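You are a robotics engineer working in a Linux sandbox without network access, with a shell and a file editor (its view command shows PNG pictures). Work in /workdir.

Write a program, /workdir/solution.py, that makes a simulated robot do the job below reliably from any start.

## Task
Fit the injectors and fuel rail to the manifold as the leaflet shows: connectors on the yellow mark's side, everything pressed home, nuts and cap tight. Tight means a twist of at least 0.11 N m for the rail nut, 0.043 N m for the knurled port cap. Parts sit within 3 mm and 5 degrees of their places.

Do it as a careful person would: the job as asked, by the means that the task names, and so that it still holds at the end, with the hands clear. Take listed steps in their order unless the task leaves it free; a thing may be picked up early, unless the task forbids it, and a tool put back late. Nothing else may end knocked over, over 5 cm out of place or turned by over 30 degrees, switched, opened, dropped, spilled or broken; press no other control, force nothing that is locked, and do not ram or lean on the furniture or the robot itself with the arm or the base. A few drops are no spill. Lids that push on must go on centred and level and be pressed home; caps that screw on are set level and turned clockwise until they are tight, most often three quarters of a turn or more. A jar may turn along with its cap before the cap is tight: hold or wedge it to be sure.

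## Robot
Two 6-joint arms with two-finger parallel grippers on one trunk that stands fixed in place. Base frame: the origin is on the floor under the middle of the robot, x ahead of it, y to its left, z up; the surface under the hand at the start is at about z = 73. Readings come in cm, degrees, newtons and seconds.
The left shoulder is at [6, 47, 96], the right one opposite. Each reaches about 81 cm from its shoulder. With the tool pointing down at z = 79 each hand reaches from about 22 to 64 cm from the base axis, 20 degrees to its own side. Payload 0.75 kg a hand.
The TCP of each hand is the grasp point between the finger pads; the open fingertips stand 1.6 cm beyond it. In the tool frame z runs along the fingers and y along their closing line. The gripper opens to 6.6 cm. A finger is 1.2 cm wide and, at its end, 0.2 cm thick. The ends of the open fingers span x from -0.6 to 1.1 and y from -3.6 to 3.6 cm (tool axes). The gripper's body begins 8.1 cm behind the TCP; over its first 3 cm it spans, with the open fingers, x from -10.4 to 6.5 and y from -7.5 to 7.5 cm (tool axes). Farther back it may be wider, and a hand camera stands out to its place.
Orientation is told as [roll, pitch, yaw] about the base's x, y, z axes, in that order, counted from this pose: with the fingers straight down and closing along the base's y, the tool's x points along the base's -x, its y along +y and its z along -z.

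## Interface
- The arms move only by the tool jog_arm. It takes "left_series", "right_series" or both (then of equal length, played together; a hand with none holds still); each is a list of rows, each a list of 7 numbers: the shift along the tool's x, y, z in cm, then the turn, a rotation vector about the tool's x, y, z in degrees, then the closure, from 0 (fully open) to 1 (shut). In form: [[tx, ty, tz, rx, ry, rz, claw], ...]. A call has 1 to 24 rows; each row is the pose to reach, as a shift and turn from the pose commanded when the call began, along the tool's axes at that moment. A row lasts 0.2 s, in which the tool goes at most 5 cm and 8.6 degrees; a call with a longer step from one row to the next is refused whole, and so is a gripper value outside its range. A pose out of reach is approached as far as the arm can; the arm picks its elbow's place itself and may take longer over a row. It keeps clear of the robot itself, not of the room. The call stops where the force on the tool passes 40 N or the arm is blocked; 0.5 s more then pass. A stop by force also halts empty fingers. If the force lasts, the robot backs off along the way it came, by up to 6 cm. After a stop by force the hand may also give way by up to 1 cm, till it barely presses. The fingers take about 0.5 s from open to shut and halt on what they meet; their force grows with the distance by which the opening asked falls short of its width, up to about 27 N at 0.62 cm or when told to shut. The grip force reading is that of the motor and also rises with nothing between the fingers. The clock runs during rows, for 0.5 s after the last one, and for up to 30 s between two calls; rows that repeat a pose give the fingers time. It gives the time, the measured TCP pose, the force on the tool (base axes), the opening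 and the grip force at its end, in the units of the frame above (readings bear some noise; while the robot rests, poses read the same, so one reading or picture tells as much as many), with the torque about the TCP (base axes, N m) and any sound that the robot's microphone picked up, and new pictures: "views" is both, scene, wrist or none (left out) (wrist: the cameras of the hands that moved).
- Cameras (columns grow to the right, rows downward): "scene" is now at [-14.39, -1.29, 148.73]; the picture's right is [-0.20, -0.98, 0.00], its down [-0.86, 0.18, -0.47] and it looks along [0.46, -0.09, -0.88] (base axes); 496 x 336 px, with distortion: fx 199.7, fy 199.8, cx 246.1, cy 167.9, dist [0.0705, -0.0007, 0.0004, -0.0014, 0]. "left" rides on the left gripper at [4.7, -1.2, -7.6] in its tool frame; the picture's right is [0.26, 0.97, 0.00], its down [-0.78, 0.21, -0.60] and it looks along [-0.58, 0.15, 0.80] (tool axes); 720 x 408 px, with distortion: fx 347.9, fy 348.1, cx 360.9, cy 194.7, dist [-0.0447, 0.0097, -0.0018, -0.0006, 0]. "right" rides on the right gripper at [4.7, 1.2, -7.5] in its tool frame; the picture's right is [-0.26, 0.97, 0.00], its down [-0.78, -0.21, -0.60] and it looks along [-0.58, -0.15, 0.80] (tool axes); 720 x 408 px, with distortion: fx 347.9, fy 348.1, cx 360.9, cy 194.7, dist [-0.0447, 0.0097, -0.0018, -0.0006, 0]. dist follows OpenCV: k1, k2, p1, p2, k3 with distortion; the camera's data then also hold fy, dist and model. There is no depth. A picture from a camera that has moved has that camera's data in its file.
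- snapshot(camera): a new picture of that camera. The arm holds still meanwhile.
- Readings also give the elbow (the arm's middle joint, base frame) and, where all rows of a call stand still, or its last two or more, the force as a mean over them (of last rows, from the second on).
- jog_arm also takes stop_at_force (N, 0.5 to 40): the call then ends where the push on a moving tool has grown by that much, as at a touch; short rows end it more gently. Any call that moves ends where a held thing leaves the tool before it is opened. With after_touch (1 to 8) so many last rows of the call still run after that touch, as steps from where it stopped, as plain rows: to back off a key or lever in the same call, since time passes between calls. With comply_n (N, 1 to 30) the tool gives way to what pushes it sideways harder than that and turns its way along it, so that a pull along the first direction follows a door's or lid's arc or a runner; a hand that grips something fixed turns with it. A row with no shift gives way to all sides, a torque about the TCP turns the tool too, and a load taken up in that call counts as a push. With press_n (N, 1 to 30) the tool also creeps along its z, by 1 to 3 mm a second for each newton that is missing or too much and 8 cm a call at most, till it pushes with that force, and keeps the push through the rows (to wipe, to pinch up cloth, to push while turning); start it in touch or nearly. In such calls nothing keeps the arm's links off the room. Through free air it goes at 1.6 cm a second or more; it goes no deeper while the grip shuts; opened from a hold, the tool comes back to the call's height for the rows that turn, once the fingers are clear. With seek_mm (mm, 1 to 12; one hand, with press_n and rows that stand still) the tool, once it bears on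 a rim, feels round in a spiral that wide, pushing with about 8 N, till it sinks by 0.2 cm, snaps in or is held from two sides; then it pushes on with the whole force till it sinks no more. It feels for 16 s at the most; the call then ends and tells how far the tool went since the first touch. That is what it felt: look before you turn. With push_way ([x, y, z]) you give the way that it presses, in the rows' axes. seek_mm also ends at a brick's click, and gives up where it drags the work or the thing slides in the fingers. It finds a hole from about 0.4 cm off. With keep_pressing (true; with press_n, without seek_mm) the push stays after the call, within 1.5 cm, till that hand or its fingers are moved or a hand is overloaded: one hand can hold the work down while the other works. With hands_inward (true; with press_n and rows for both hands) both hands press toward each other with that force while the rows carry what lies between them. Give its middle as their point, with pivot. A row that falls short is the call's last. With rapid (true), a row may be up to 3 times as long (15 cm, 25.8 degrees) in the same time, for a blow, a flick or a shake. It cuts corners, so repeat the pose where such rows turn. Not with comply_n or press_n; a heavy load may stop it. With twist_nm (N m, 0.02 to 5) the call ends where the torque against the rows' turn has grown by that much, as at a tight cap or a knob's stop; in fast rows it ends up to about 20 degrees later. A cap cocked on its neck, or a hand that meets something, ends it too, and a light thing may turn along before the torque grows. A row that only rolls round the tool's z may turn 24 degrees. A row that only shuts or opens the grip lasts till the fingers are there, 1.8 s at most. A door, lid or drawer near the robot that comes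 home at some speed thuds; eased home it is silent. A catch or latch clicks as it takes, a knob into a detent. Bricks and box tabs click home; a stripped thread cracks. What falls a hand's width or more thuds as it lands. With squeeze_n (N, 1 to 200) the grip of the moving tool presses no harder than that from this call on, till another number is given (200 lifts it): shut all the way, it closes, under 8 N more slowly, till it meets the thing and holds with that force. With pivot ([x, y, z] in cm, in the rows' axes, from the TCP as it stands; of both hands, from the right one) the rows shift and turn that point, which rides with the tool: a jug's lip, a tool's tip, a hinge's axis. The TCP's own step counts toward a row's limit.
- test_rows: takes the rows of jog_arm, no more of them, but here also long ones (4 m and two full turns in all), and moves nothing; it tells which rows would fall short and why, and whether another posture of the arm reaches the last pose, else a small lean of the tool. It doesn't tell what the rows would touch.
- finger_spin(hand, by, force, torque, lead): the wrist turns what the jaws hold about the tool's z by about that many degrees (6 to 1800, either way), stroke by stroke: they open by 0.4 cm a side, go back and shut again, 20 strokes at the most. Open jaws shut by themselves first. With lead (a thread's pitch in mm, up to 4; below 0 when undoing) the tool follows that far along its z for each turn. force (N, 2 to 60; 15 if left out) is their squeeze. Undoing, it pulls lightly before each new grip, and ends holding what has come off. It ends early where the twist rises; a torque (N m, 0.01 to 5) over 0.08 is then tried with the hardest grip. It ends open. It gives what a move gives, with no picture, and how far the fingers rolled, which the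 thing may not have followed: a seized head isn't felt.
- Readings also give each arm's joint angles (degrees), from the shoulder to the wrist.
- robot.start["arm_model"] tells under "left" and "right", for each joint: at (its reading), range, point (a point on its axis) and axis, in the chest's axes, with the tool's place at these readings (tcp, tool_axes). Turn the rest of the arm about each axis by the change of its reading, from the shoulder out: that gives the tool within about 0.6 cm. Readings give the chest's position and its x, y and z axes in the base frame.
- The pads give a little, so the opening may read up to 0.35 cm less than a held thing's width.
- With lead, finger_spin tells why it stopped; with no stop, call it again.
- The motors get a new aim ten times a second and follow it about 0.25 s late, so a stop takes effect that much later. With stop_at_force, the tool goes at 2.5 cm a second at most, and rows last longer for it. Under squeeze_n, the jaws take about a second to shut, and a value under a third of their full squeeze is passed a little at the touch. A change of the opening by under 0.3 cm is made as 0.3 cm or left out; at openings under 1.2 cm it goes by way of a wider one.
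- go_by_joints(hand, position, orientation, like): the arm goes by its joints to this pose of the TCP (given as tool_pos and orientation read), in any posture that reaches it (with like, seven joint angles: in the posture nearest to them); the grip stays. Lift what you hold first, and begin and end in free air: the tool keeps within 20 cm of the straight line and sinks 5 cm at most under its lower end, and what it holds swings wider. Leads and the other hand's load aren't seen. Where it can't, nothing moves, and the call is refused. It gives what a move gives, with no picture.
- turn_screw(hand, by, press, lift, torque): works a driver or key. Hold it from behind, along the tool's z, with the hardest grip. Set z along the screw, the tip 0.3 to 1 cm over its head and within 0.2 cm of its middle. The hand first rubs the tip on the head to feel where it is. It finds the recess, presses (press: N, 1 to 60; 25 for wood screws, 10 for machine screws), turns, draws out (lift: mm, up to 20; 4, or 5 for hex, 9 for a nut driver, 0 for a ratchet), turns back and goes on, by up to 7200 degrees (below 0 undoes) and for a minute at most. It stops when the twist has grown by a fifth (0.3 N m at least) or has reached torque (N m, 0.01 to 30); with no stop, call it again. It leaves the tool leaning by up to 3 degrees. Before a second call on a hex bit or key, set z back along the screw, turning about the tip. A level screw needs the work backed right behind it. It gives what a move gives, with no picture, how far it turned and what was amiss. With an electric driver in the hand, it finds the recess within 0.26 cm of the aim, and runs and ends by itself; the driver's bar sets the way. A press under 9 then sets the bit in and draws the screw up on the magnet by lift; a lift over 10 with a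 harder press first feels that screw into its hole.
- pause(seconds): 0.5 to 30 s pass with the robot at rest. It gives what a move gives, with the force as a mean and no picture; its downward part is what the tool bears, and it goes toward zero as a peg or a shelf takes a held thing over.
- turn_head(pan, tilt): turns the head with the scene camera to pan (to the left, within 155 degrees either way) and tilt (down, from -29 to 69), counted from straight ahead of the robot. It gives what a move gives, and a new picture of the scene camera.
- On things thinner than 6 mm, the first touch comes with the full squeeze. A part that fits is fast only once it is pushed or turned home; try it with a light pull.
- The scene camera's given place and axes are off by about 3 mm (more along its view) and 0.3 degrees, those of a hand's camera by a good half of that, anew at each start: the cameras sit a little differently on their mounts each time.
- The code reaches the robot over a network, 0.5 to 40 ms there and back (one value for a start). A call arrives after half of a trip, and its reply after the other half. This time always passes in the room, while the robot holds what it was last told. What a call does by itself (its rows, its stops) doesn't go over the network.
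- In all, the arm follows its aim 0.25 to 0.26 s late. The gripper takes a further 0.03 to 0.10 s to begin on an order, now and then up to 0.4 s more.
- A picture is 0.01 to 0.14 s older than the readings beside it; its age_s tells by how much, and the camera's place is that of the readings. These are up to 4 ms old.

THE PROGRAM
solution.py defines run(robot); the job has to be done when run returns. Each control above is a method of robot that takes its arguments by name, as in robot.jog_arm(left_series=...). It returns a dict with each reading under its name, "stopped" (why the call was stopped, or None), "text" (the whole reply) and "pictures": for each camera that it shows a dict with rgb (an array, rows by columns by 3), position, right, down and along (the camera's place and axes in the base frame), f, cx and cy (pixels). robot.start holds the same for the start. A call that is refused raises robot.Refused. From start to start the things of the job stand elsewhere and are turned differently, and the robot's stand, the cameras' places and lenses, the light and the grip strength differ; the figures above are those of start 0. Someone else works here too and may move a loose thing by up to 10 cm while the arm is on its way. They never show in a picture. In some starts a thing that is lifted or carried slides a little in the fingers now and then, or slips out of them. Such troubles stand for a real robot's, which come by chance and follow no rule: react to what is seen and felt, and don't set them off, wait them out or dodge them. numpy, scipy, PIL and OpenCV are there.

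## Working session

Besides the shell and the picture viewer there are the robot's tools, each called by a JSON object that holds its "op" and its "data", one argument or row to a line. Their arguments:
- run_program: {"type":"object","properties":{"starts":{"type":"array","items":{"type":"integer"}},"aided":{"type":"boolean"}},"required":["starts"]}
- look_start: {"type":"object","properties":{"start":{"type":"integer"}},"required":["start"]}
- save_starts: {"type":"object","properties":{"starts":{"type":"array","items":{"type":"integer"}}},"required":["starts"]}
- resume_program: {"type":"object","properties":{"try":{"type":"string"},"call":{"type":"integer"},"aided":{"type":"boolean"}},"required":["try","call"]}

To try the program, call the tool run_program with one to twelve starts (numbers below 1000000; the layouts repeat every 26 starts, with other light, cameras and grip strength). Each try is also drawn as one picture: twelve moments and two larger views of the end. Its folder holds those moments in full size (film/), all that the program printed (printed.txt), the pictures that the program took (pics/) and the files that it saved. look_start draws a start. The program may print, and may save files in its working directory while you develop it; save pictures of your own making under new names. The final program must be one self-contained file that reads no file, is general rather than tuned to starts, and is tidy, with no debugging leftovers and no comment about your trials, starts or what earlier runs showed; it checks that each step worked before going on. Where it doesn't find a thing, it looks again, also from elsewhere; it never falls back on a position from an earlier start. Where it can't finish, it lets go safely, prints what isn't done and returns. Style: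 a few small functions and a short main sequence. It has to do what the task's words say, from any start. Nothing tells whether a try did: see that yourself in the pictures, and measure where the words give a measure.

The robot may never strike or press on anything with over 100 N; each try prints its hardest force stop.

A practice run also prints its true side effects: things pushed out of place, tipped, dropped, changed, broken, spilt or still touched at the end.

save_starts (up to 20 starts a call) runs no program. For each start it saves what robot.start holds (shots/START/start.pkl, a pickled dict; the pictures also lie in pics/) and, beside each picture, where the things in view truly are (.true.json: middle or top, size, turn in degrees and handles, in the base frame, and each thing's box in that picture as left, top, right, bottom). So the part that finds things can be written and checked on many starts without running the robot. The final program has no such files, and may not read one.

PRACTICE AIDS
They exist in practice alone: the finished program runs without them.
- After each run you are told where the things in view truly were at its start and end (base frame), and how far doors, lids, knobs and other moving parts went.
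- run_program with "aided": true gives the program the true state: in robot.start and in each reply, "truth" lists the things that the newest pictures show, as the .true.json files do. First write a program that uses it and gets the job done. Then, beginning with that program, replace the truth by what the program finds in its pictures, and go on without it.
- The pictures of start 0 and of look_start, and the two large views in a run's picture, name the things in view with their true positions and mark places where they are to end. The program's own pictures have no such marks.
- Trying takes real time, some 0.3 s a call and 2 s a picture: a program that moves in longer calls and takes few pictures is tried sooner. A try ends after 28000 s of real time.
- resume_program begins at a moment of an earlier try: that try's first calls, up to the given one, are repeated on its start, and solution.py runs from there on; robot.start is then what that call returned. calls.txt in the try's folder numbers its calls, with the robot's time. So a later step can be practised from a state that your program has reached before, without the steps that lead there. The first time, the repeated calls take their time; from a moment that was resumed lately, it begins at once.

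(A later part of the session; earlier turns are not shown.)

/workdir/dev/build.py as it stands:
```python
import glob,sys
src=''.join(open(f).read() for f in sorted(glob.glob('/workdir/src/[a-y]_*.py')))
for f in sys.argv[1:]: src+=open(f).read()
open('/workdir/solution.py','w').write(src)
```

```bash
cd /workdir && ls && wc -l src/* dev/devtail.py dev/go.sh && cat dev/go.sh && cat src/a_geometry.py src/b_shapes.py
```

```text
__pycache__
dev
pics
runs
shots
solution.py
src
start0
v
   99 src/a_geometry.py
  219 src/b_shapes.py
  202 src/c_vision.py
  197 src/d_kinds.py
  306 src/e_arm.py
  126 src/f_bench.py
   84 src/g_plan.py
  176 src/h_handle.py
   92 src/i_steps.py
   96 dev/devtail.py
    4 dev/go.sh
 1601 total
#!/bin/bash
# go.sh trialfile [run call]
cd /workdir; python3 dev/build.py dev/devtail.py dev/$1.py && python3 -m py_compile solution.py
if [ -n "$2" ]; then ls /workdir/runs/$2*/ck_$3.pkl | tee dev/resume.txt; fi
"""Fit seals, injectors, spacers, rail, nuts, regulator and cap to the manifold.

Lengths are in cm and angles in degrees. A pose is a 4 x 4 matrix, and most helpers take
whole stacks of them. Every part is found by fitting a model of it to the pictures.
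"""
from dataclasses import dataclass
from functools import cached_property, lru_cache
from itertools import islice, product

import cv2
import numpy as np
from scipy.optimize import least_squares
from scipy.spatial.transform import Rotation

TABLE = 73.0
UP = np.array([0.0, 0.0, 1.0])
EYE = np.eye(4)
RANDOM = np.random.default_rng(0)


class Trouble(Exception):
    """A step did not work out."""


# ---------------------------------------------------------------- poses

def unit(v):
    return v / np.linalg.norm(v, axis=-1, keepdims=True)


def at(*place):
    """A shift, given as x, y, z or as one array of points."""
    p = np.asarray(place[0], float) if len(place) == 1 else np.stack(np.broadcast_arrays(*place), -1)
    T = np.tile(EYE, p.shape[:-1] + (1, 1))
    T[..., :3, 3] = p
    return T


def lifted(height, T):
    return at(0, 0, height) @ T


def turn(vector):
    """A turn, given as a rotation vector."""
    vector = np.asarray(vector, float)
    T = at(np.zeros(vector.shape))
    R = Rotation.from_rotvec(vector.reshape(-1, 3), degrees=True).as_matrix()
    T[..., :3, :3] = R.reshape(vector.shape + (3,))
    return T


def rx(angle):
    return turn(np.multiply.outer(angle, (1, 0, 0)))


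def ry(angle):
    return turn(np.multiply.outer(angle, (0, 1, 0)))


def rz(angle):
    return turn(np.multiply.outer(angle, (0, 0, 1)))


def inv(T):
    return np.linalg.inv(T)


def carry(T, points):
    return np.asarray(points, float) @ np.swapaxes(T[..., :3, :3], -1, -2) + \
        (T[..., None, :3, 3] if np.ndim(points) > 1 else T[..., :3, 3])


def twist(x, pivot=(0, 0, 0)):
    """A turn by x[:3] about the pivot, then a shift by x[3:]."""
    return at(pivot + x[..., 3:]) @ turn(x[..., :3]) @ at(np.negative(pivot))


def rotation_of(T):
    return Rotation.from_matrix(T[..., :3, :3]).as_rotvec(degrees=True)


def yaw_of(T):
    return np.degrees(np.arctan2(T[..., 1, 0], T[..., 0, 0]))


def tilt_of(T):
    return np.degrees(np.arccos(np.clip(T[..., 2, 2], -1, 1)))


def apart(a, b):
    return np.linalg.norm(np.subtract(a, b), axis=-1)


def grid(*axes):
    """All combinations of the given values, one column for each."""
    return np.array(list(product(*axes)), float).T


DOWN = ry(180)


# ---------------------------------------------------------------- models of the things

class Shape:
    """Coloured cylinders and boxes, with the edges that they show in a picture."""

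    def __init__(self, step):
        self.step, self.solids, self.lines, self.flanks = step, [], [], []

    def spread(self, length, least=2):
        n = max(least, round(length / self.step))
        return (np.arange(n) + 0.5) / n

    def line(self, a, b):
        t = self.spread(apart(a, b))
        self.lines.append((a + np.outer(t, b - a), np.tile(unit(b - a), (len(t), 1))))

    def circle(self, T, radius):
        around = T @ rz(360 * self.spread(6.3 * radius, 12))
        self.lines.append((carry(around, (radius, 0, 0)), around[:, :3, 1]))

    def cylinder(self, colour, radius, z0, z1, T=EYE, rims=(0, 1), flanks=True):
        self.solids.append((colour, T @ at(0, 0, (z0 + z1) / 2), np.array([radius, radius, (z1 - z0) / 2]), True))
        for end in rims:
            self.circle(T @ at(0, 0, (z0, z1)[end]), radius)
        if flanks:
            along = T @ at(0, 0, z0 + (z1 - z0) * self.spread(z1 - z0))
            self.flanks.append((along[:, :3, 3], T[:3, 2], radius))

    def box(self, colour, low, high, T=EYE, edges=True):
        self.solids.append((colour, T @ at(np.add(low, high) / 2), np.subtract(high, low) / 2, False))
        corners = carry(T, list(product(*zip(low, high))))
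        for i, bit in product(range(8), (1, 2, 4)):
            if edges and not i & bit:
                self.line(corners[i], corners[i + bit])

    def distance(self, points):
        """Distance of points from the surface, negative inside."""
        best = np.full(points.shape[:-1], np.inf)
        for _, T, half, is_round in self.solids:
            p = np.abs((points - T[:3, 3]) @ T[:3, :3])
            d = np.stack([np.hypot(p[..., 0], p[..., 1]), p[..., 2]], -1) - half[1:] if is_round else p - half
            best = np.minimum(best, np.linalg.norm(np.maximum(d, 0), axis=-1) + np.minimum(d.max(-1), 0))
        return best

    def hides(self, points, eye, grow=-0.03):
        """Which of the points the shape hides from the eye."""
        hidden = np.zeros(len(points), bool)
        for _, T, half, is_round in self.solids:
            half = half + grow
            p, d = (points - T[:3, 3]) @ T[:3, :3], (eye - points) @ T[:3, :3] + 1e-9
            a, b = (-half - p) / d, (half - p) / d
            enter, leave = np.minimum(a, b).max(1), np.maximum(a, b).min(1)
            if is_round:
                A, B = (d[:, :2] ** 2).sum(1), (p * d)[:, :2].sum(1)
                root = np.sqrt(np.maximum(B * B - A * ((p[:, :2] ** 2).sum(1) - half[0] ** 2), 0))
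                enter, leave = np.maximum(enter, (-B - root) / A), np.minimum(leave, (root - B) / A)
            hidden |= np.maximum(enter, 0) < np.minimum(leave, 1)
        return hidden

    def edges(self, eye):
        """Points on the edges seen from the eye, and the edges' directions."""
        lines = list(self.lines)
        for (middle, axis, radius), sign in product(self.flanks, (1, -1)):
            out = eye - middle[0] - axis * (axis @ (eye - middle[0]))
            k = min(radius / np.linalg.norm(out), 1)
            offset = radius * (k * unit(out) + sign * np.sqrt(1 - k * k) * np.cross(axis, unit(out)))
            lines.append((middle + offset, np.tile(axis, (len(middle), 1))))
        points, ways = map(np.concatenate, zip(*lines))
        seen = ~self.hides(points, eye)
        return points[seen], ways[seen]

    @cached_property
    def skin(self):
        """Points all over the surface, with their normals and colours."""
        points, normals, colours = [], [], []
        for colour, T, half, is_round in self.solids:
            faces = half.prod() / half
            n = int(8 * faces.sum() / self.step ** 2) + 8
            p, normal = RANDOM.uniform(-1, 1, (n, 3)), np.eye(3)[RANDOM.choice(3, n, p=faces / faces.sum())]
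            normal *= np.sign(p)
            p = np.where(normal != 0, normal, p)
            if is_round:
                p[:, :2] = unit(p[:, :2]) * np.abs(p[:, :2]).max(1, keepdims=True)
                normal[:, :2] = p[:, :2] * (normal[:, 2:] == 0)
            points.append(carry(T, p * half))
            normals.append(normal @ T[:3, :3].T)
            colours.append(np.full(n, list(COLOURS).index(colour)))
        points, normals, colours = map(np.concatenate, (points, normals, colours))
        keep = RANDOM.permutation(np.flatnonzero(self.distance(points + 0.02 * normals) > 0))
        return points[keep], normals[keep], colours[keep]

    @cached_property
    def hulls(self):
        """The corners of each solid."""
        rim = np.concatenate([carry(rz(np.arange(0, 360, 30)), (1, 0, z)) for z in (-1, 1)])
        cube = grid(*[(-1, 1)] * 3).T
        return [carry(T, half * (rim if is_round else cube)) for _, T, half, is_round in self.solids]

    @cached_property
    def corners(self):
        return np.concatenate(self.hulls)

    @cached_property
    def bounds(self):
        return self.corners.min(0), self.corners.max(0)

    @cached_property
    def middle(self):
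        return np.mean(self.bounds, 0)


PORTS = at(0, np.array([-12, -4, 4, 12]), 0)
STUDS = at(4.2, np.array([-8, 8]), 0)
PORT_TOP, POST_TOP, STUD_TOP = 4.33, 8.97, 13.25
RAIL_TOP, RAIL_END = 3.3, 14.3


def manifold_shape():
    s = Shape(0.4)
    s.box("grey", (-3.4, -16.33, 0), (11.38, 16.33, 0.75))
    s.box("light", (-2.04, -15.55, 0.75), (2.19, 15.55, 2.45))
    s.box("yellow", (-2.06, -2.42, 1.6), (-1.08, 2.42, 2.47))
    s.cylinder("light", 2.2, -13.4, 13.4, at(9.21, 0, 2.67) @ rx(90))
    for port in PORTS:
        s.cylinder("light", 1.47, 2.45, PORT_TOP, port)
        s.circle(port @ at(0, 0, PORT_TOP), 1.02)
        s.cylinder("light", 1.7, 2.19, 9.21, port @ at(0, 0, 2.33) @ ry(90), rims=())
    for stud in STUDS:
        s.cylinder("light", 1.2, 0.75, POST_TOP, stud, rims=(1,))
        s.cylinder("grey", 0.38, POST_TOP, STUD_TOP, stud)
    for x, y in product((-2.42, 10.75), (-15.54, 15.54)):
        s.cylinder("light", 0.49, 0.75, 0.98, at(x, y, 0), rims=(1,), flanks=False)
    return s


def rail_shape():
    s = Shape(0.3)
    s.box("red", (-1.1, -15.8, 1.4), (1.1, 15.8, RAIL_TOP - 0.3))
    s.box("red", (-0.83, -15.55, 1.1), (0.83, 15.55, RAIL_TOP))
    for port in PORTS:
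        s.cylinder("red", 1.05, 0, 1.2, port, rims=(0,))
    for stud in STUDS:
        s.box("red", (-3.37, -1.2, RAIL_TOP - 0.5), (1.2, 1.2, RAIL_TOP), stud)
        s.circle(stud @ at(0, 0, RAIL_TOP), 0.43)
    s.cylinder("red", 1.08, RAIL_TOP, 4.5, at(0, -RAIL_END, 0))
    s.circle(at(0, -RAIL_END, 4.5), 0.8)
    s.cylinder("brass", 0.7, RAIL_TOP, 3.7, at(0, RAIL_END, 0))
    s.cylinder("brass", 0.38, 3.7, 4.7, at(0, RAIL_END, 0))
    s.cylinder("grey", 0.33, 15.8, 17.55, at(0, 0, 2.3) @ rx(-90))
    return s


def injector_shape():
    s = Shape(0.15)
    s.cylinder("grey", 0.43, 0, 1.75, rims=(0,))
    s.cylinder("grey", 0.83, 1.75, 3.1, rims=(0,))
    s.cylinder("glossy", 0.84, 3.1, 5.25)
    s.cylinder("glossy", 0.52, 5.25, 6.85, rims=())
    s.cylinder("glossy", 0.42, 6.85, 7.0, rims=(1,), flanks=False)
    s.cylinder("blue", 0.66, 6.24, 6.52)
    s.box("green", (-2.8, -0.72, -0.56), (-0.42, 0.72, 0.56), at(0, 0, 3.92) @ ry(20))
    return s


def regulator_shape():
    s = Shape(0.2)
    s.cylinder("grey", 0.52, 0, 1.3, rims=(0,))
    s.cylinder("dark", 0.66, 0.3, 0.56)
    s.cylinder("brass", 1.81, 1.3, 3.55)
    s.cylinder("brass", 2.07, 2.27, 2.53)
    s.cylinder("brass", 1.3, 3.55, 4.05, rims=(1,), flanks=False)
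    s.cylinder("brass", 0.24, 4.05, 5.15)
    return s


def ring_shape(colour, radius, height, hole=None):
    s = Shape(0.12)
    s.cylinder(colour, radius, 0, height)
    for z in (0, height) if hole else ():
        s.circle(at(0, 0, z), hole)
    return s


def nut_shape():
    s = ring_shape("brass", 0.88, 0.18)
    s.cylinder("brass", 0.73, 0.18, 0.97, rims=(1,))
    s.cylinder("grey", 0.6, 0.8, 1.0, rims=(), flanks=False)
    s.circle(at(0, 0, 1.0), 0.42)
    return s


def cap_shape():
    s = ring_shape("dark", 0.77, 1.42)
    s.cylinder("glossy", 0.72, 1.42, 1.45, rims=(), flanks=False)
    s.circle(EYE, 0.4)
    return s


def board_shape():
    s = Shape(0.4)
    s.box("wood", (-2.6, -12.25, 0), (2.6, 12.25, 2.35))
    return s


def leaflet_shape(height=28.2):
    """The front of a tent card; its origin is under the middle of the front edge."""
    s = Shape(1.0)
    s.box("white", (0, -21, 0), (0.2, 21, height), ry(20))
    return s


def with_table(s, front, side, back):
    """The shape with a strip of the table before it and at either side."""
    s.box("table", (front - 3, -side, 0), (front, side, 0.01), edges=False)
    for y in (-side - 5, side):
        s.box("table", (front, y, 0), (back, y + 5, 0.01), edges=False)
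    return s
```

```bash
cd /workdir && cat src/c_vision.py src/d_kinds.py
```

```text
# ---------------------------------------------------------------- pictures

# Each colour as ranges of log(red / green), log(blue / green) and log brightness against the table.
COLOURS = {
    "table": ((-0.9, -0.1), (0.1, 0.6), (-0.95, 0.4)),
    "light": ((-0.1, 0.15), (-0.2, 0.08), (-0.25, 2)),
    "white": ((-0.1, 0.15), (-0.2, 0.08), (-0.1, 2)),
    "grey": ((-0.11, 0.2), (-0.2, 0.1), (-1.2, 2)),
    "dark": ((-0.6, 0.25), (-0.2, 0.5), (-4, -0.6)),
    "glossy": ((-0.11, 0.2), (-0.2, 0.12), (-4, 0.5)),
    "red": ((0.45, 3), (-0.15, 0.4), (-4, 1)),
    "orange": ((0.45, 2), (-1.2, -0.12), (-2.5, 1)),
    "brass": ((-0.1, 0.4), (-2, -0.2), (-2, 2)),
    "wood": ((0.05, 0.35), (-0.6, -0.15), (-1, 1)),
    "yellow": ((-0.05, 0.35), (-3, -0.35), (-0.6, 2)),
    "green": ((-2, -0.2), (-0.8, -0.05), (-2.5, 1)),
    "blue": ((-3, -0.4), (0.4, 2), (-1.6, 0.2)),
}
TABLE_TINT = np.array([0.82, 1.0, 1.21])


class View:
    """A picture with its camera's pose, and a mask of what the robot's own fingers leave free."""

    def __init__(self, picture):
        self.rgb = picture["rgb"]
        self.focus, self.centre = np.array([picture["f"], picture["fy"]]), np.array([picture["cx"], picture["cy"]])
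        self.dist = np.array(picture["dist"], float)
        self.pose = at(picture["position"])
        axes = np.transpose([picture["right"], picture["down"], picture["along"]])
        self.pose[:3, :3] = Rotation.from_matrix(axes).as_matrix()
        self.free = np.ones(self.rgb.shape[:2], np.uint8)

    @property
    def eye(self):
        return self.pose[:3, 3]

    @property
    @lru_cache(6)
    def smooth(self):
        return cv2.GaussianBlur(np.float32(255 * np.linspace(0, 1, 256) ** 0.8)[self.rgb], (0, 0), 0.8)

    @cached_property
    def colours(self):
        """For each pixel, one bit for each colour that it has."""
        rgb = cv2.GaussianBlur(self.rgb.astype(np.float32), (0, 0), 0.7) + 4
        r, g, b = rgb.transpose(2, 0, 1)
        table = (b > 1.25 * r) & (g > 1.05 * r) & (b > 1.05 * g) & (b > 70) & (self.free > 0)
        tint = np.median(rgb[table], 0) if table.sum() > 3000 else 140 * TABLE_TINT
        r, g, b = np.log(rgb * np.float32(TABLE_TINT / tint)).transpose(2, 0, 1)
        hues = np.dstack([r - g, b - g, g])
        return sum(np.uint16(cv2.inRange(hues, *zip(*ranges)) & 1) << k for k, ranges in enumerate(COLOURS.values()))

    def shows(self, colour):
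        return np.uint8(self.colours >> list(COLOURS).index(colour) & 1)

    def project(self, points):
        p = (points - self.eye) @ self.pose[:3, :3]
        x, y = np.moveaxis(np.clip(p[..., :2] / np.maximum(p[..., 2:], 0.2), -2, 2), -1, 0)
        k1, k2, p1, p2, _ = self.dist
        r = x * x + y * y
        k = 1 + k1 * r + k2 * r * r + 2 * (p1 * y + p2 * x)
        return np.stack([x * k + p2 * r, y * k + p1 * r], -1) * self.focus + self.centre

    def on_level(self, pixels, z):
        """Where the rays through the pixels reach this height."""
        flat = cv2.undistortPoints(((pixels - self.centre) / self.focus).reshape(-1, 1, 2), np.eye(3), self.dist)
        rays = np.c_[flat[:, 0], np.ones(len(flat))] @ self.pose[:3, :3].T
        return self.eye + rays * (z - self.eye[2]) / np.minimum(rays[:, 2:], -1e-3)

    def cells(self, pixels):
        """Row and column of each pixel, and whether it is free to see."""
        size = np.array(self.free.shape[::-1])
        u, v = np.moveaxis(np.clip(pixels + 0.5, 0, size - 1).astype(int), -1, 0)
        return v, u, (self.free[v, u] > 0) & ((pixels > 2) & (pixels < size - 3)).all(-1)

    def sees(self, points):
        return self.cells(self.project(points))[2]

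    def without(self, hulls, T):
        """The mask of free pixels, less the outlines of these convex bodies at this pose."""
        free = self.free.copy()
        for corners in hulls:
            outline = cv2.convexHull(self.project(carry(T, corners)).round().astype(np.int32))
            cv2.fillPoly(free, [outline], 0)
            cv2.polylines(free, [outline], True, 0, 5)
        return free

    def outline(self, shape, T, blockers=()):
        """The shape's visible edge points, their pixels and the edges' normals in the picture."""
        points, ways = shape.edges(carry(inv(T), self.eye))
        points, ways = carry(T, points), ways @ T[:3, :3].T
        pixels = self.project(points)
        tangents = self.project(points + 0.01 * ways) - pixels
        seen = self.cells(pixels)[2] & (np.linalg.norm(tangents, axis=1) * apart(points, self.eye) > 0.002 * self.focus[0])
        seen[seen] = ~hidden(points[seen], self.eye, blockers)
        return points[seen], pixels[seen], unit(tangents[seen])[:, ::-1] * (1, -1)

    def steps(self, pixels, normals, reach):
        """Offsets and strengths of the colour steps met along each normal."""
        offsets = np.arange(-reach - 1, reach + 1.1, 0.5)
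        profile, image = 0, self.smooth
        for aside in (-1.2, 0, 1.2):
            start = pixels + aside * normals[:, ::-1] * (1, -1)
            line = (start[:, None] + normals[:, None] * offsets[:, None]).astype(np.float32)
            profile = profile + cv2.remap(image, line, None, cv2.INTER_LINEAR, borderMode=cv2.BORDER_REPLICATE)
        slope = np.linalg.norm(profile[:, 2:] - profile[:, :-2], axis=2) / 5.2
        before, here, after = slope[:, :-2], slope[:, 1:-1], slope[:, 2:]
        peak = (here >= before) & (here > after) & (here > 2)
        nudge = 0.25 * (before - after) / np.minimum(before - 2 * here + after, -1e-6)
        return offsets[2:-2] + np.where(peak, nudge, 0), np.where(peak, here / (here + 6), 0)

    def flow(self, points, pivot):
        """How far the points move in the picture for each unit of a twist about the pivot."""
        moved = carry(twist(0.01 * np.eye(6), pivot), points)
        return np.moveaxis(self.project(moved) - self.project(points), 0, -1) * 100


def hidden(points, eye, things, grow=-0.03):
    result = np.zeros(len(points), bool)
    for thing in things:
        back = inv(thing.pose)
        result |= thing.shape.hides(carry(back, points), carry(back, eye), grow)
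    return result


def fit_edges(views, shape, T, doubt, pivot=None, blockers=(), reaches=(8, 4, 3)):
    """Move the shape's edges onto those in the pictures; gives the pose and the share that matches.

    doubt tells how far the pose may be off, in degrees and cm: one figure each, or three.
    """
    pivot = carry(T, shape.middle) if pivot is None else pivot
    prior, x = np.diag(np.repeat(doubt, 6 // len(doubt)) ** -2.0), np.zeros(6)
    for reach in reaches:
        found = []
        for view in views:
            points, pixels, normals = view.outline(shape, twist(x, pivot) @ T, blockers)
            if len(points) > 5:
                flow = np.einsum("ni,nij->nj", normals, view.flow(points, pivot + x[3:]))
                found.append((*view.steps(pixels, normals, reach), flow))
        if not found:
            return T, 0.0
        offsets, strengths, flow = map(np.concatenate, zip(*found))
        dx = np.zeros(6)
        for blur in np.geomspace(reach / 2, max(reach / 5, 0.7), 6):
            weights = strengths * np.exp(-0.5 * ((offsets - (flow @ dx)[:, None]) / blur) ** 2)
            total = weights.sum(1)
            match = total / (total + 0.15)
            pull = flow.T * match / (4 * blur ** 2)
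            dx = np.linalg.solve(pull @ flow + prior, pull @ ((weights * offsets).sum(1) / (total + 1e-9)) - prior @ x)
        x += dx
    return twist(x, pivot) @ T, match.mean()


def edge_scores(view, shape, poses, blur=2.5):
    """How well the shape's edges match the picture at each of many poses near the first."""
    gx, gy = cv2.Sobel(view.smooth, -1, 1, 0) / 8, cv2.Sobel(view.smooth, -1, 0, 1) / 8
    maps = []
    for angle in np.arange(8) * np.pi / 8:
        c, s = np.float32([np.cos(angle), np.sin(angle)])
        m = np.maximum(np.linalg.norm(gx * c + gy * s, axis=2) - 1.5 * np.linalg.norm(gy * c - gx * s, axis=2), 0)
        m = cv2.GaussianBlur(m / (m + 4) * view.free, (0, 0), blur)
        maps.append(m - cv2.GaussianBlur(m, (0, 0), 4 * blur))
    points, ways = shape.edges(carry(inv(poses[0]), view.eye))
    pick = RANDOM.permutation(len(points))[:400]
    points, ways = points[pick], ways[pick]
    dx, dy = (view.project(carry(poses[0], points + 0.01 * ways)) - view.project(carry(poses[0], points))).T
    bins = np.round(np.arctan2(dx, -dy) * 8 / np.pi).astype(int) % 8
    v, u, seen = view.cells(view.project(carry(poses, points)))
    return (np.array(maps)[bins, v, u] * seen).mean(1)


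def colour_scores(views, shape, poses):
    """How well the shape's colours fill its outline, and end there, at each pose: from -1 to 1."""
    points, normals, colours = (a[:240] for a in shape.skin)
    total = count = 0
    for view in views:
        sight = carry(inv(poses), view.eye)[:, None] - points
        facing = (unit(sight) * normals).sum(-1)
        rim = (np.abs(facing) < 0.2) & (colours > 0)
        weights = np.where(rim, 0.6, np.maximum(facing, 0))
        halo = max(1.5 * shape.step, 2.5 * np.linalg.norm(sight[0, 0]) / view.focus[0])
        v, u, seen = view.cells(view.project(carry(poses, points + halo * rim[..., None] * normals)))
        bits = view.colours[v, u]
        match = (bits >> colours & 1) - ((bits & 1) == (colours > 0))
        total += (weights * seen * match * np.where(rim, -1, 1)).sum(1)
        count += (weights * (0.5 + 0.5 * seen)).sum(1)
    return total / count


def search(views, shape, poses, doubt):
    """Start from many poses and breed the one whose colours match best, above the table."""
    for scale in (1, 0.7, 0.5, 0.3, 0.2, 0.1):
        sunk = np.maximum(TABLE - 0.1 - carry(poses, shape.corners)[..., 2].min(1), 0)
        scores = colour_scores(views, shape, poses) - 0.5 * sunk
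        best = poses[np.argsort(-scores)[:15]]
        parents = np.repeat(best, 15, 0)
        x = RANDOM.normal(size=(len(parents), 6)) * np.repeat(doubt, 6 // len(doubt)) * scale
        poses = np.concatenate([best, twist(x, carry(parents, shape.middle)) @ parents])
    return best[0], scores.max()


# ---------------------------------------------------------------- the kinds of things, and where they are

PAD_X, TIP_Z = 0.37, 1.65       # middle of the fingertips' edge, in the tool frame


class Hold:
    """A place where a thing can be pinched across the z axis of a frame, and the tool poses that do so.

    The fingertips reach past the place by at most depth, and along the axis by at most below.
    """

    def __init__(self, frame, width, below=9, depth=0.45, sides=(0,)):
        pitch, roll, side = grid(np.arange(0, 151, 7.5), (0, 180), sides)
        sin, cos = np.sin(np.radians(pitch)), np.cos(np.radians(pitch))
        deep = np.clip((below - 0.5 * sin) / np.maximum(cos, 0.1), 0.2, depth)
        self.grips = frame @ rz(side) @ ry(-pitch) @ DOWN @ rz(roll) @ at(-PAD_X, 0, deep - TIP_Z)
        self.width = width


@dataclass(eq=False)
class Kind:
    name: str
    shape: Shape
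    colour: str                 # the colour by which it is spotted
    count: int = 1
    rests: tuple = (EYE,)       # the ways it can lie on the table
    holds: tuple = ()           # for fitting it
    spare_holds: tuple = ()     # only for moving it on the table
    squeeze: float = 200
    is_round: bool = True

    @cached_property
    def size(self):
        return apart(*self.shape.bounds)

    @cached_property
    def patch(self):
        """Middle and visible area of the part that has the telling colour."""
        points, _, colours = self.shape.skin
        points = points[colours == list(COLOURS).index(self.colour)]
        return points.mean(0), len(points) * self.shape.step ** 2 / 4

    @cached_property
    def resting(self):
        """Its poses at rest on the table, about the origin."""
        rests = np.array(self.rests) @ at(-self.shape.middle * (0, 0, 1))
        return at(0, 0, TABLE - carry(rests, self.shape.corners)[..., 2].min(1)) @ rests


TWO_WAYS, THREE_WAYS = (EYE, rx(90)), (EYE, rx(90), rx(180))
MANIFOLD = Kind("manifold", manifold_shape(), "yellow")
LEAFLET = Kind("leaflet", leaflet_shape(), "white")
BOARD = Kind("board", board_shape(), "wood")
RAIL = Kind("rail", rail_shape(), "red", is_round=False,
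            holds=[Hold(at(0, y, 2.2), 2.2, depth=0.9, sides=(90, -90)) for y in (0, -2.5, 2.5, -5, 5)])
REGULATOR = Kind("regulator", regulator_shape(), "brass", 1, (rx(90), rx(78), rx(107), EYE),
                 [Hold(at(0, 0, 3.2), 3.65, 0.62)], [Hold(at(0, 0, 2.4), 4.15, depth=0.9)])
INJECTOR = Kind("injector", injector_shape(), "green", 4, (rx(90), rx(-90), EYE),
                [Hold(at(0, 0, 6.3), 1.25, sides=range(0, 360, 15))],
                [Hold(at(0, 0, 2.45), 1.65, depth=0.35, sides=(75, 90, 105, -75, -90, -105)),
                 Hold(at(0, 0, 3.92) @ ry(110) @ at(0, 0, -2), 1.1, depth=0.35, sides=(90, -90))], is_round=False)
SEAL = Kind("seal", ring_shape("orange", 0.94, 1.08, 0.47), "orange", 4, TWO_WAYS,
            [Hold(at(0, 0, 0.85), 1.85, 0.38)], squeeze=4)
SPACER = Kind("spacer", ring_shape("light", 0.9, 2.45, 0.41), "light", 2, TWO_WAYS, [Hold(at(0, 0, 1.7), 1.8)])
NUT = Kind("nut", nut_shape(), "brass", 2, THREE_WAYS, [Hold(at(0, 0, 0.68), 1.5, 0.42)])
CAP = Kind("cap", cap_shape(), "glossy", 1, THREE_WAYS, [Hold(at(0, 0, 1.0), 1.55, 0.6)])
LOOSE = (RAIL, REGULATOR, BOARD, INJECTOR, SEAL, SPACER, NUT, CAP)


@dataclass(eq=False)
class Thing:
    kind: Kind
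    pose: np.ndarray
    fitted: bool = False

    @property
    def shape(self):
        return self.kind.shape

    @property
    def middle(self):
        return carry(self.pose, self.shape.middle)


def base_plate():
    s = Shape(10)
    s.box("dark", (-30, -70, TABLE), (18, 70, 83.5))
    return Thing(Kind("base", s, "dark"), EYE, True)


def clearance(things, points, radii, cap=3.0, floor=TABLE):
    """The least gap, up to cap, between the table or the things and each set of balls."""
    gaps = np.minimum(points[..., 2] - floor, cap + radii)
    low, high = points.reshape(-1, 3).min(0), points.reshape(-1, 3).max(0)
    for thing in things:
        corners = carry(thing.pose, thing.shape.corners)
        a, b = corners.min(0) - cap - radii.max(), corners.max(0) + cap + radii.max()
        if (a < high).all() and (b > low).all():
            near = ((points > a) & (points < b)).all(-1)
            gaps[near] = np.minimum(gaps[near], thing.shape.distance(carry(inv(thing.pose), points[near])))
    return (gaps - radii).min(-1)


def share_of(colour, views, masks, points):
    """For each set of points, the share of their sightings that has this colour."""
    total = count = 0
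    for view, mask in zip(views, masks):
        v, u, seen = view.cells(view.project(points))
        weights = seen * mask[v, u] / apart(points, view.eye) * 40
        total += (weights * cv2.dilate(view.shows(colour), np.ones((5, 5)))[v, u]).mean(-1)
        count += weights.mean(-1)
    return total / (count + 0.5)


def spots(kind, views, things):
    """Places where the pictures agree on a new patch of the kind's colour, the surest first."""
    telling = kind in (INJECTOR, SEAL, RAIL)
    known = [t for t in things if not telling or t.kind in (kind, LEAFLET)]
    masks = [np.all([view.free] + [view.without(t.shape.hulls, t.pose) for t in known], 0) for view in views]
    heights = TABLE + np.arange(0.5, 9 if telling else 4, 0.35)
    places = []
    for view, mask in zip(views, masks):
        _, _, stats, middles = cv2.connectedComponentsWithStats(view.shows(kind.colour) * mask)
        rays = np.stack([view.on_level(middles, z) for z in heights], 1)
        size = stats[:, cv2.CC_STAT_AREA] * (apart(rays[:, 0], view.eye) / view.focus[0]) ** 2 / kind.patch[1]
        places.append(rays[(size > 0.12) & (size < 3) & (np.abs(rays[:, 0, :2] - (50, 0)) < (35, 70)).all(1)])
    places = np.concatenate(places)
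    sure = share_of(kind.colour, views, masks, places[:, :, None]) - 0.01 * (heights - TABLE)
    places, sure = places[np.arange(len(places)), sure.argmax(1)], sure.max(1)
    ring = carry(rz(np.arange(0, 360, 30)), (min(kind.size, 6), 0, 0))
    sure *= np.minimum(2 * share_of("table", views, masks, places[:, None] * (1, 1, 0) + TABLE * UP + ring), 1)
    while len(places) and sure.max() > 0.25:
        near = apart(places, places[sure.argmax()]) < 0.4 * kind.size + 0.6
        yield np.average(places[near], 0, np.maximum(sure[near], 0) ** 4)
        places, sure = places[~near], sure[~near]


def best_views(views, place, size, things):
    """The few pictures that show most of what is at this place."""
    around = place + RANDOM.uniform((-1, -1, 0), (1, 1, 0.3), (40, 3)) * size / 3
    worth = np.array([(v.sees(around) & ~hidden(around, v.eye, things)).mean() ** 3 / (apart(v.eye, place) + 15)
                      for v in views])
    return [views[k] for k in np.argsort(-worth)[:4] if worth[k] > 0.2 * worth.max()]


def locate(kind, views, place, things):
    """The pose and the score of a thing of this kind whose telling patch is seen near the place."""
    views, n, spread = best_views(views, place, kind.size, things), 1000, 0.06 * kind.size + 0.1
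    if not views:
        return EYE, -1.0
    fits = []
    for leaning in (0, 1) if kind.size < 10 else (0,):
        poses = rz(RANDOM.uniform(0, 360, n)) @ kind.resting[RANDOM.integers(len(kind.rests), size=n)]
        aside = place - carry(poses, kind.patch[0]) + RANDOM.normal(size=(n, 3)) * spread
        poses = at(aside * (1, 1, leaning)) @ poses
        doubt = np.array((15, 15, 10, spread, spread, spread) if leaning else (0.4, 0.4, 8, spread, spread, 0.1))
        T, score = search(views, kind.shape, poses, doubt)
        T, match = fit_edges(views, kind.shape, T, doubt / 2, blockers=things, reaches=(5, 3))
        usual = apart(T[2, :3], kind.rests[0][2, :3]) < 0.3 or kind in (INJECTOR, REGULATOR)
        fits.append((T, score * match * (1 - 0.15 * leaning) * (1 if usual else 0.7)))
    return max(fits, key=lambda fit: fit[1])


def find(kind, views, things):
    """Add the missing things of this kind, as far as the pictures show them."""
    missing = kind.count - sum(t.kind is kind for t in things)
    found = [locate(kind, views, place, things) for place in islice(spots(kind, views, things), 2 * missing + 2)]
    for T, score in sorted(found, key=lambda fit: -fit[1]):
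        new = Thing(kind, T)
        if missing and score > 0.15 and all(apart(t.middle, new.middle) > 1.3 for t in things):
            things.append(new)
            missing -= 1
    return found


def find_upright(views, shape, xs, ys):
    """Search the table for a big thing that roughly faces the robot; gives its pose and score."""
    x, y, yaw = grid(xs, ys, np.arange(-24, 25, 12))
    poses = at(x, y, TABLE) @ rz(yaw)
    scores = np.concatenate([colour_scores(views, shape, part) for part in np.array_split(poses, 10)])
    return search(views, shape, poses[np.argsort(-scores)[:200]], np.array((0.01, 0.01, 5, 1.2, 1.2, 0.01)))


def find_manifold(views):
    """The manifold's pose, and how well its edges match there."""
    shape, doubt = with_table(manifold_shape(), -3.4, 16.4, 11), (0.01, 0.01, 3, 1, 1, 0.01)
    poses = [find_upright(views, shape, np.arange(x, x + 9, 2), np.arange(-45, 46, 2.5))[0] for x in (28, 38, 48, 58)]
    return max((fit_edges(views, MANIFOLD.shape, T, doubt, reaches=(5, 3)) for T in poses), key=lambda fit: fit[1])


def find_leaflet(views, manifold):
    """The pose of the leaflet, which stands somewhere behind the manifold, and its score."""
    x, y, _ = manifold.pose[:3, 3]
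    foot = with_table(leaflet_shape(2.5), 0, 21, 3)
    return find_upright(views, foot, x + np.arange(14, 36, 1.5), y + np.arange(-30, 31, 3))
```

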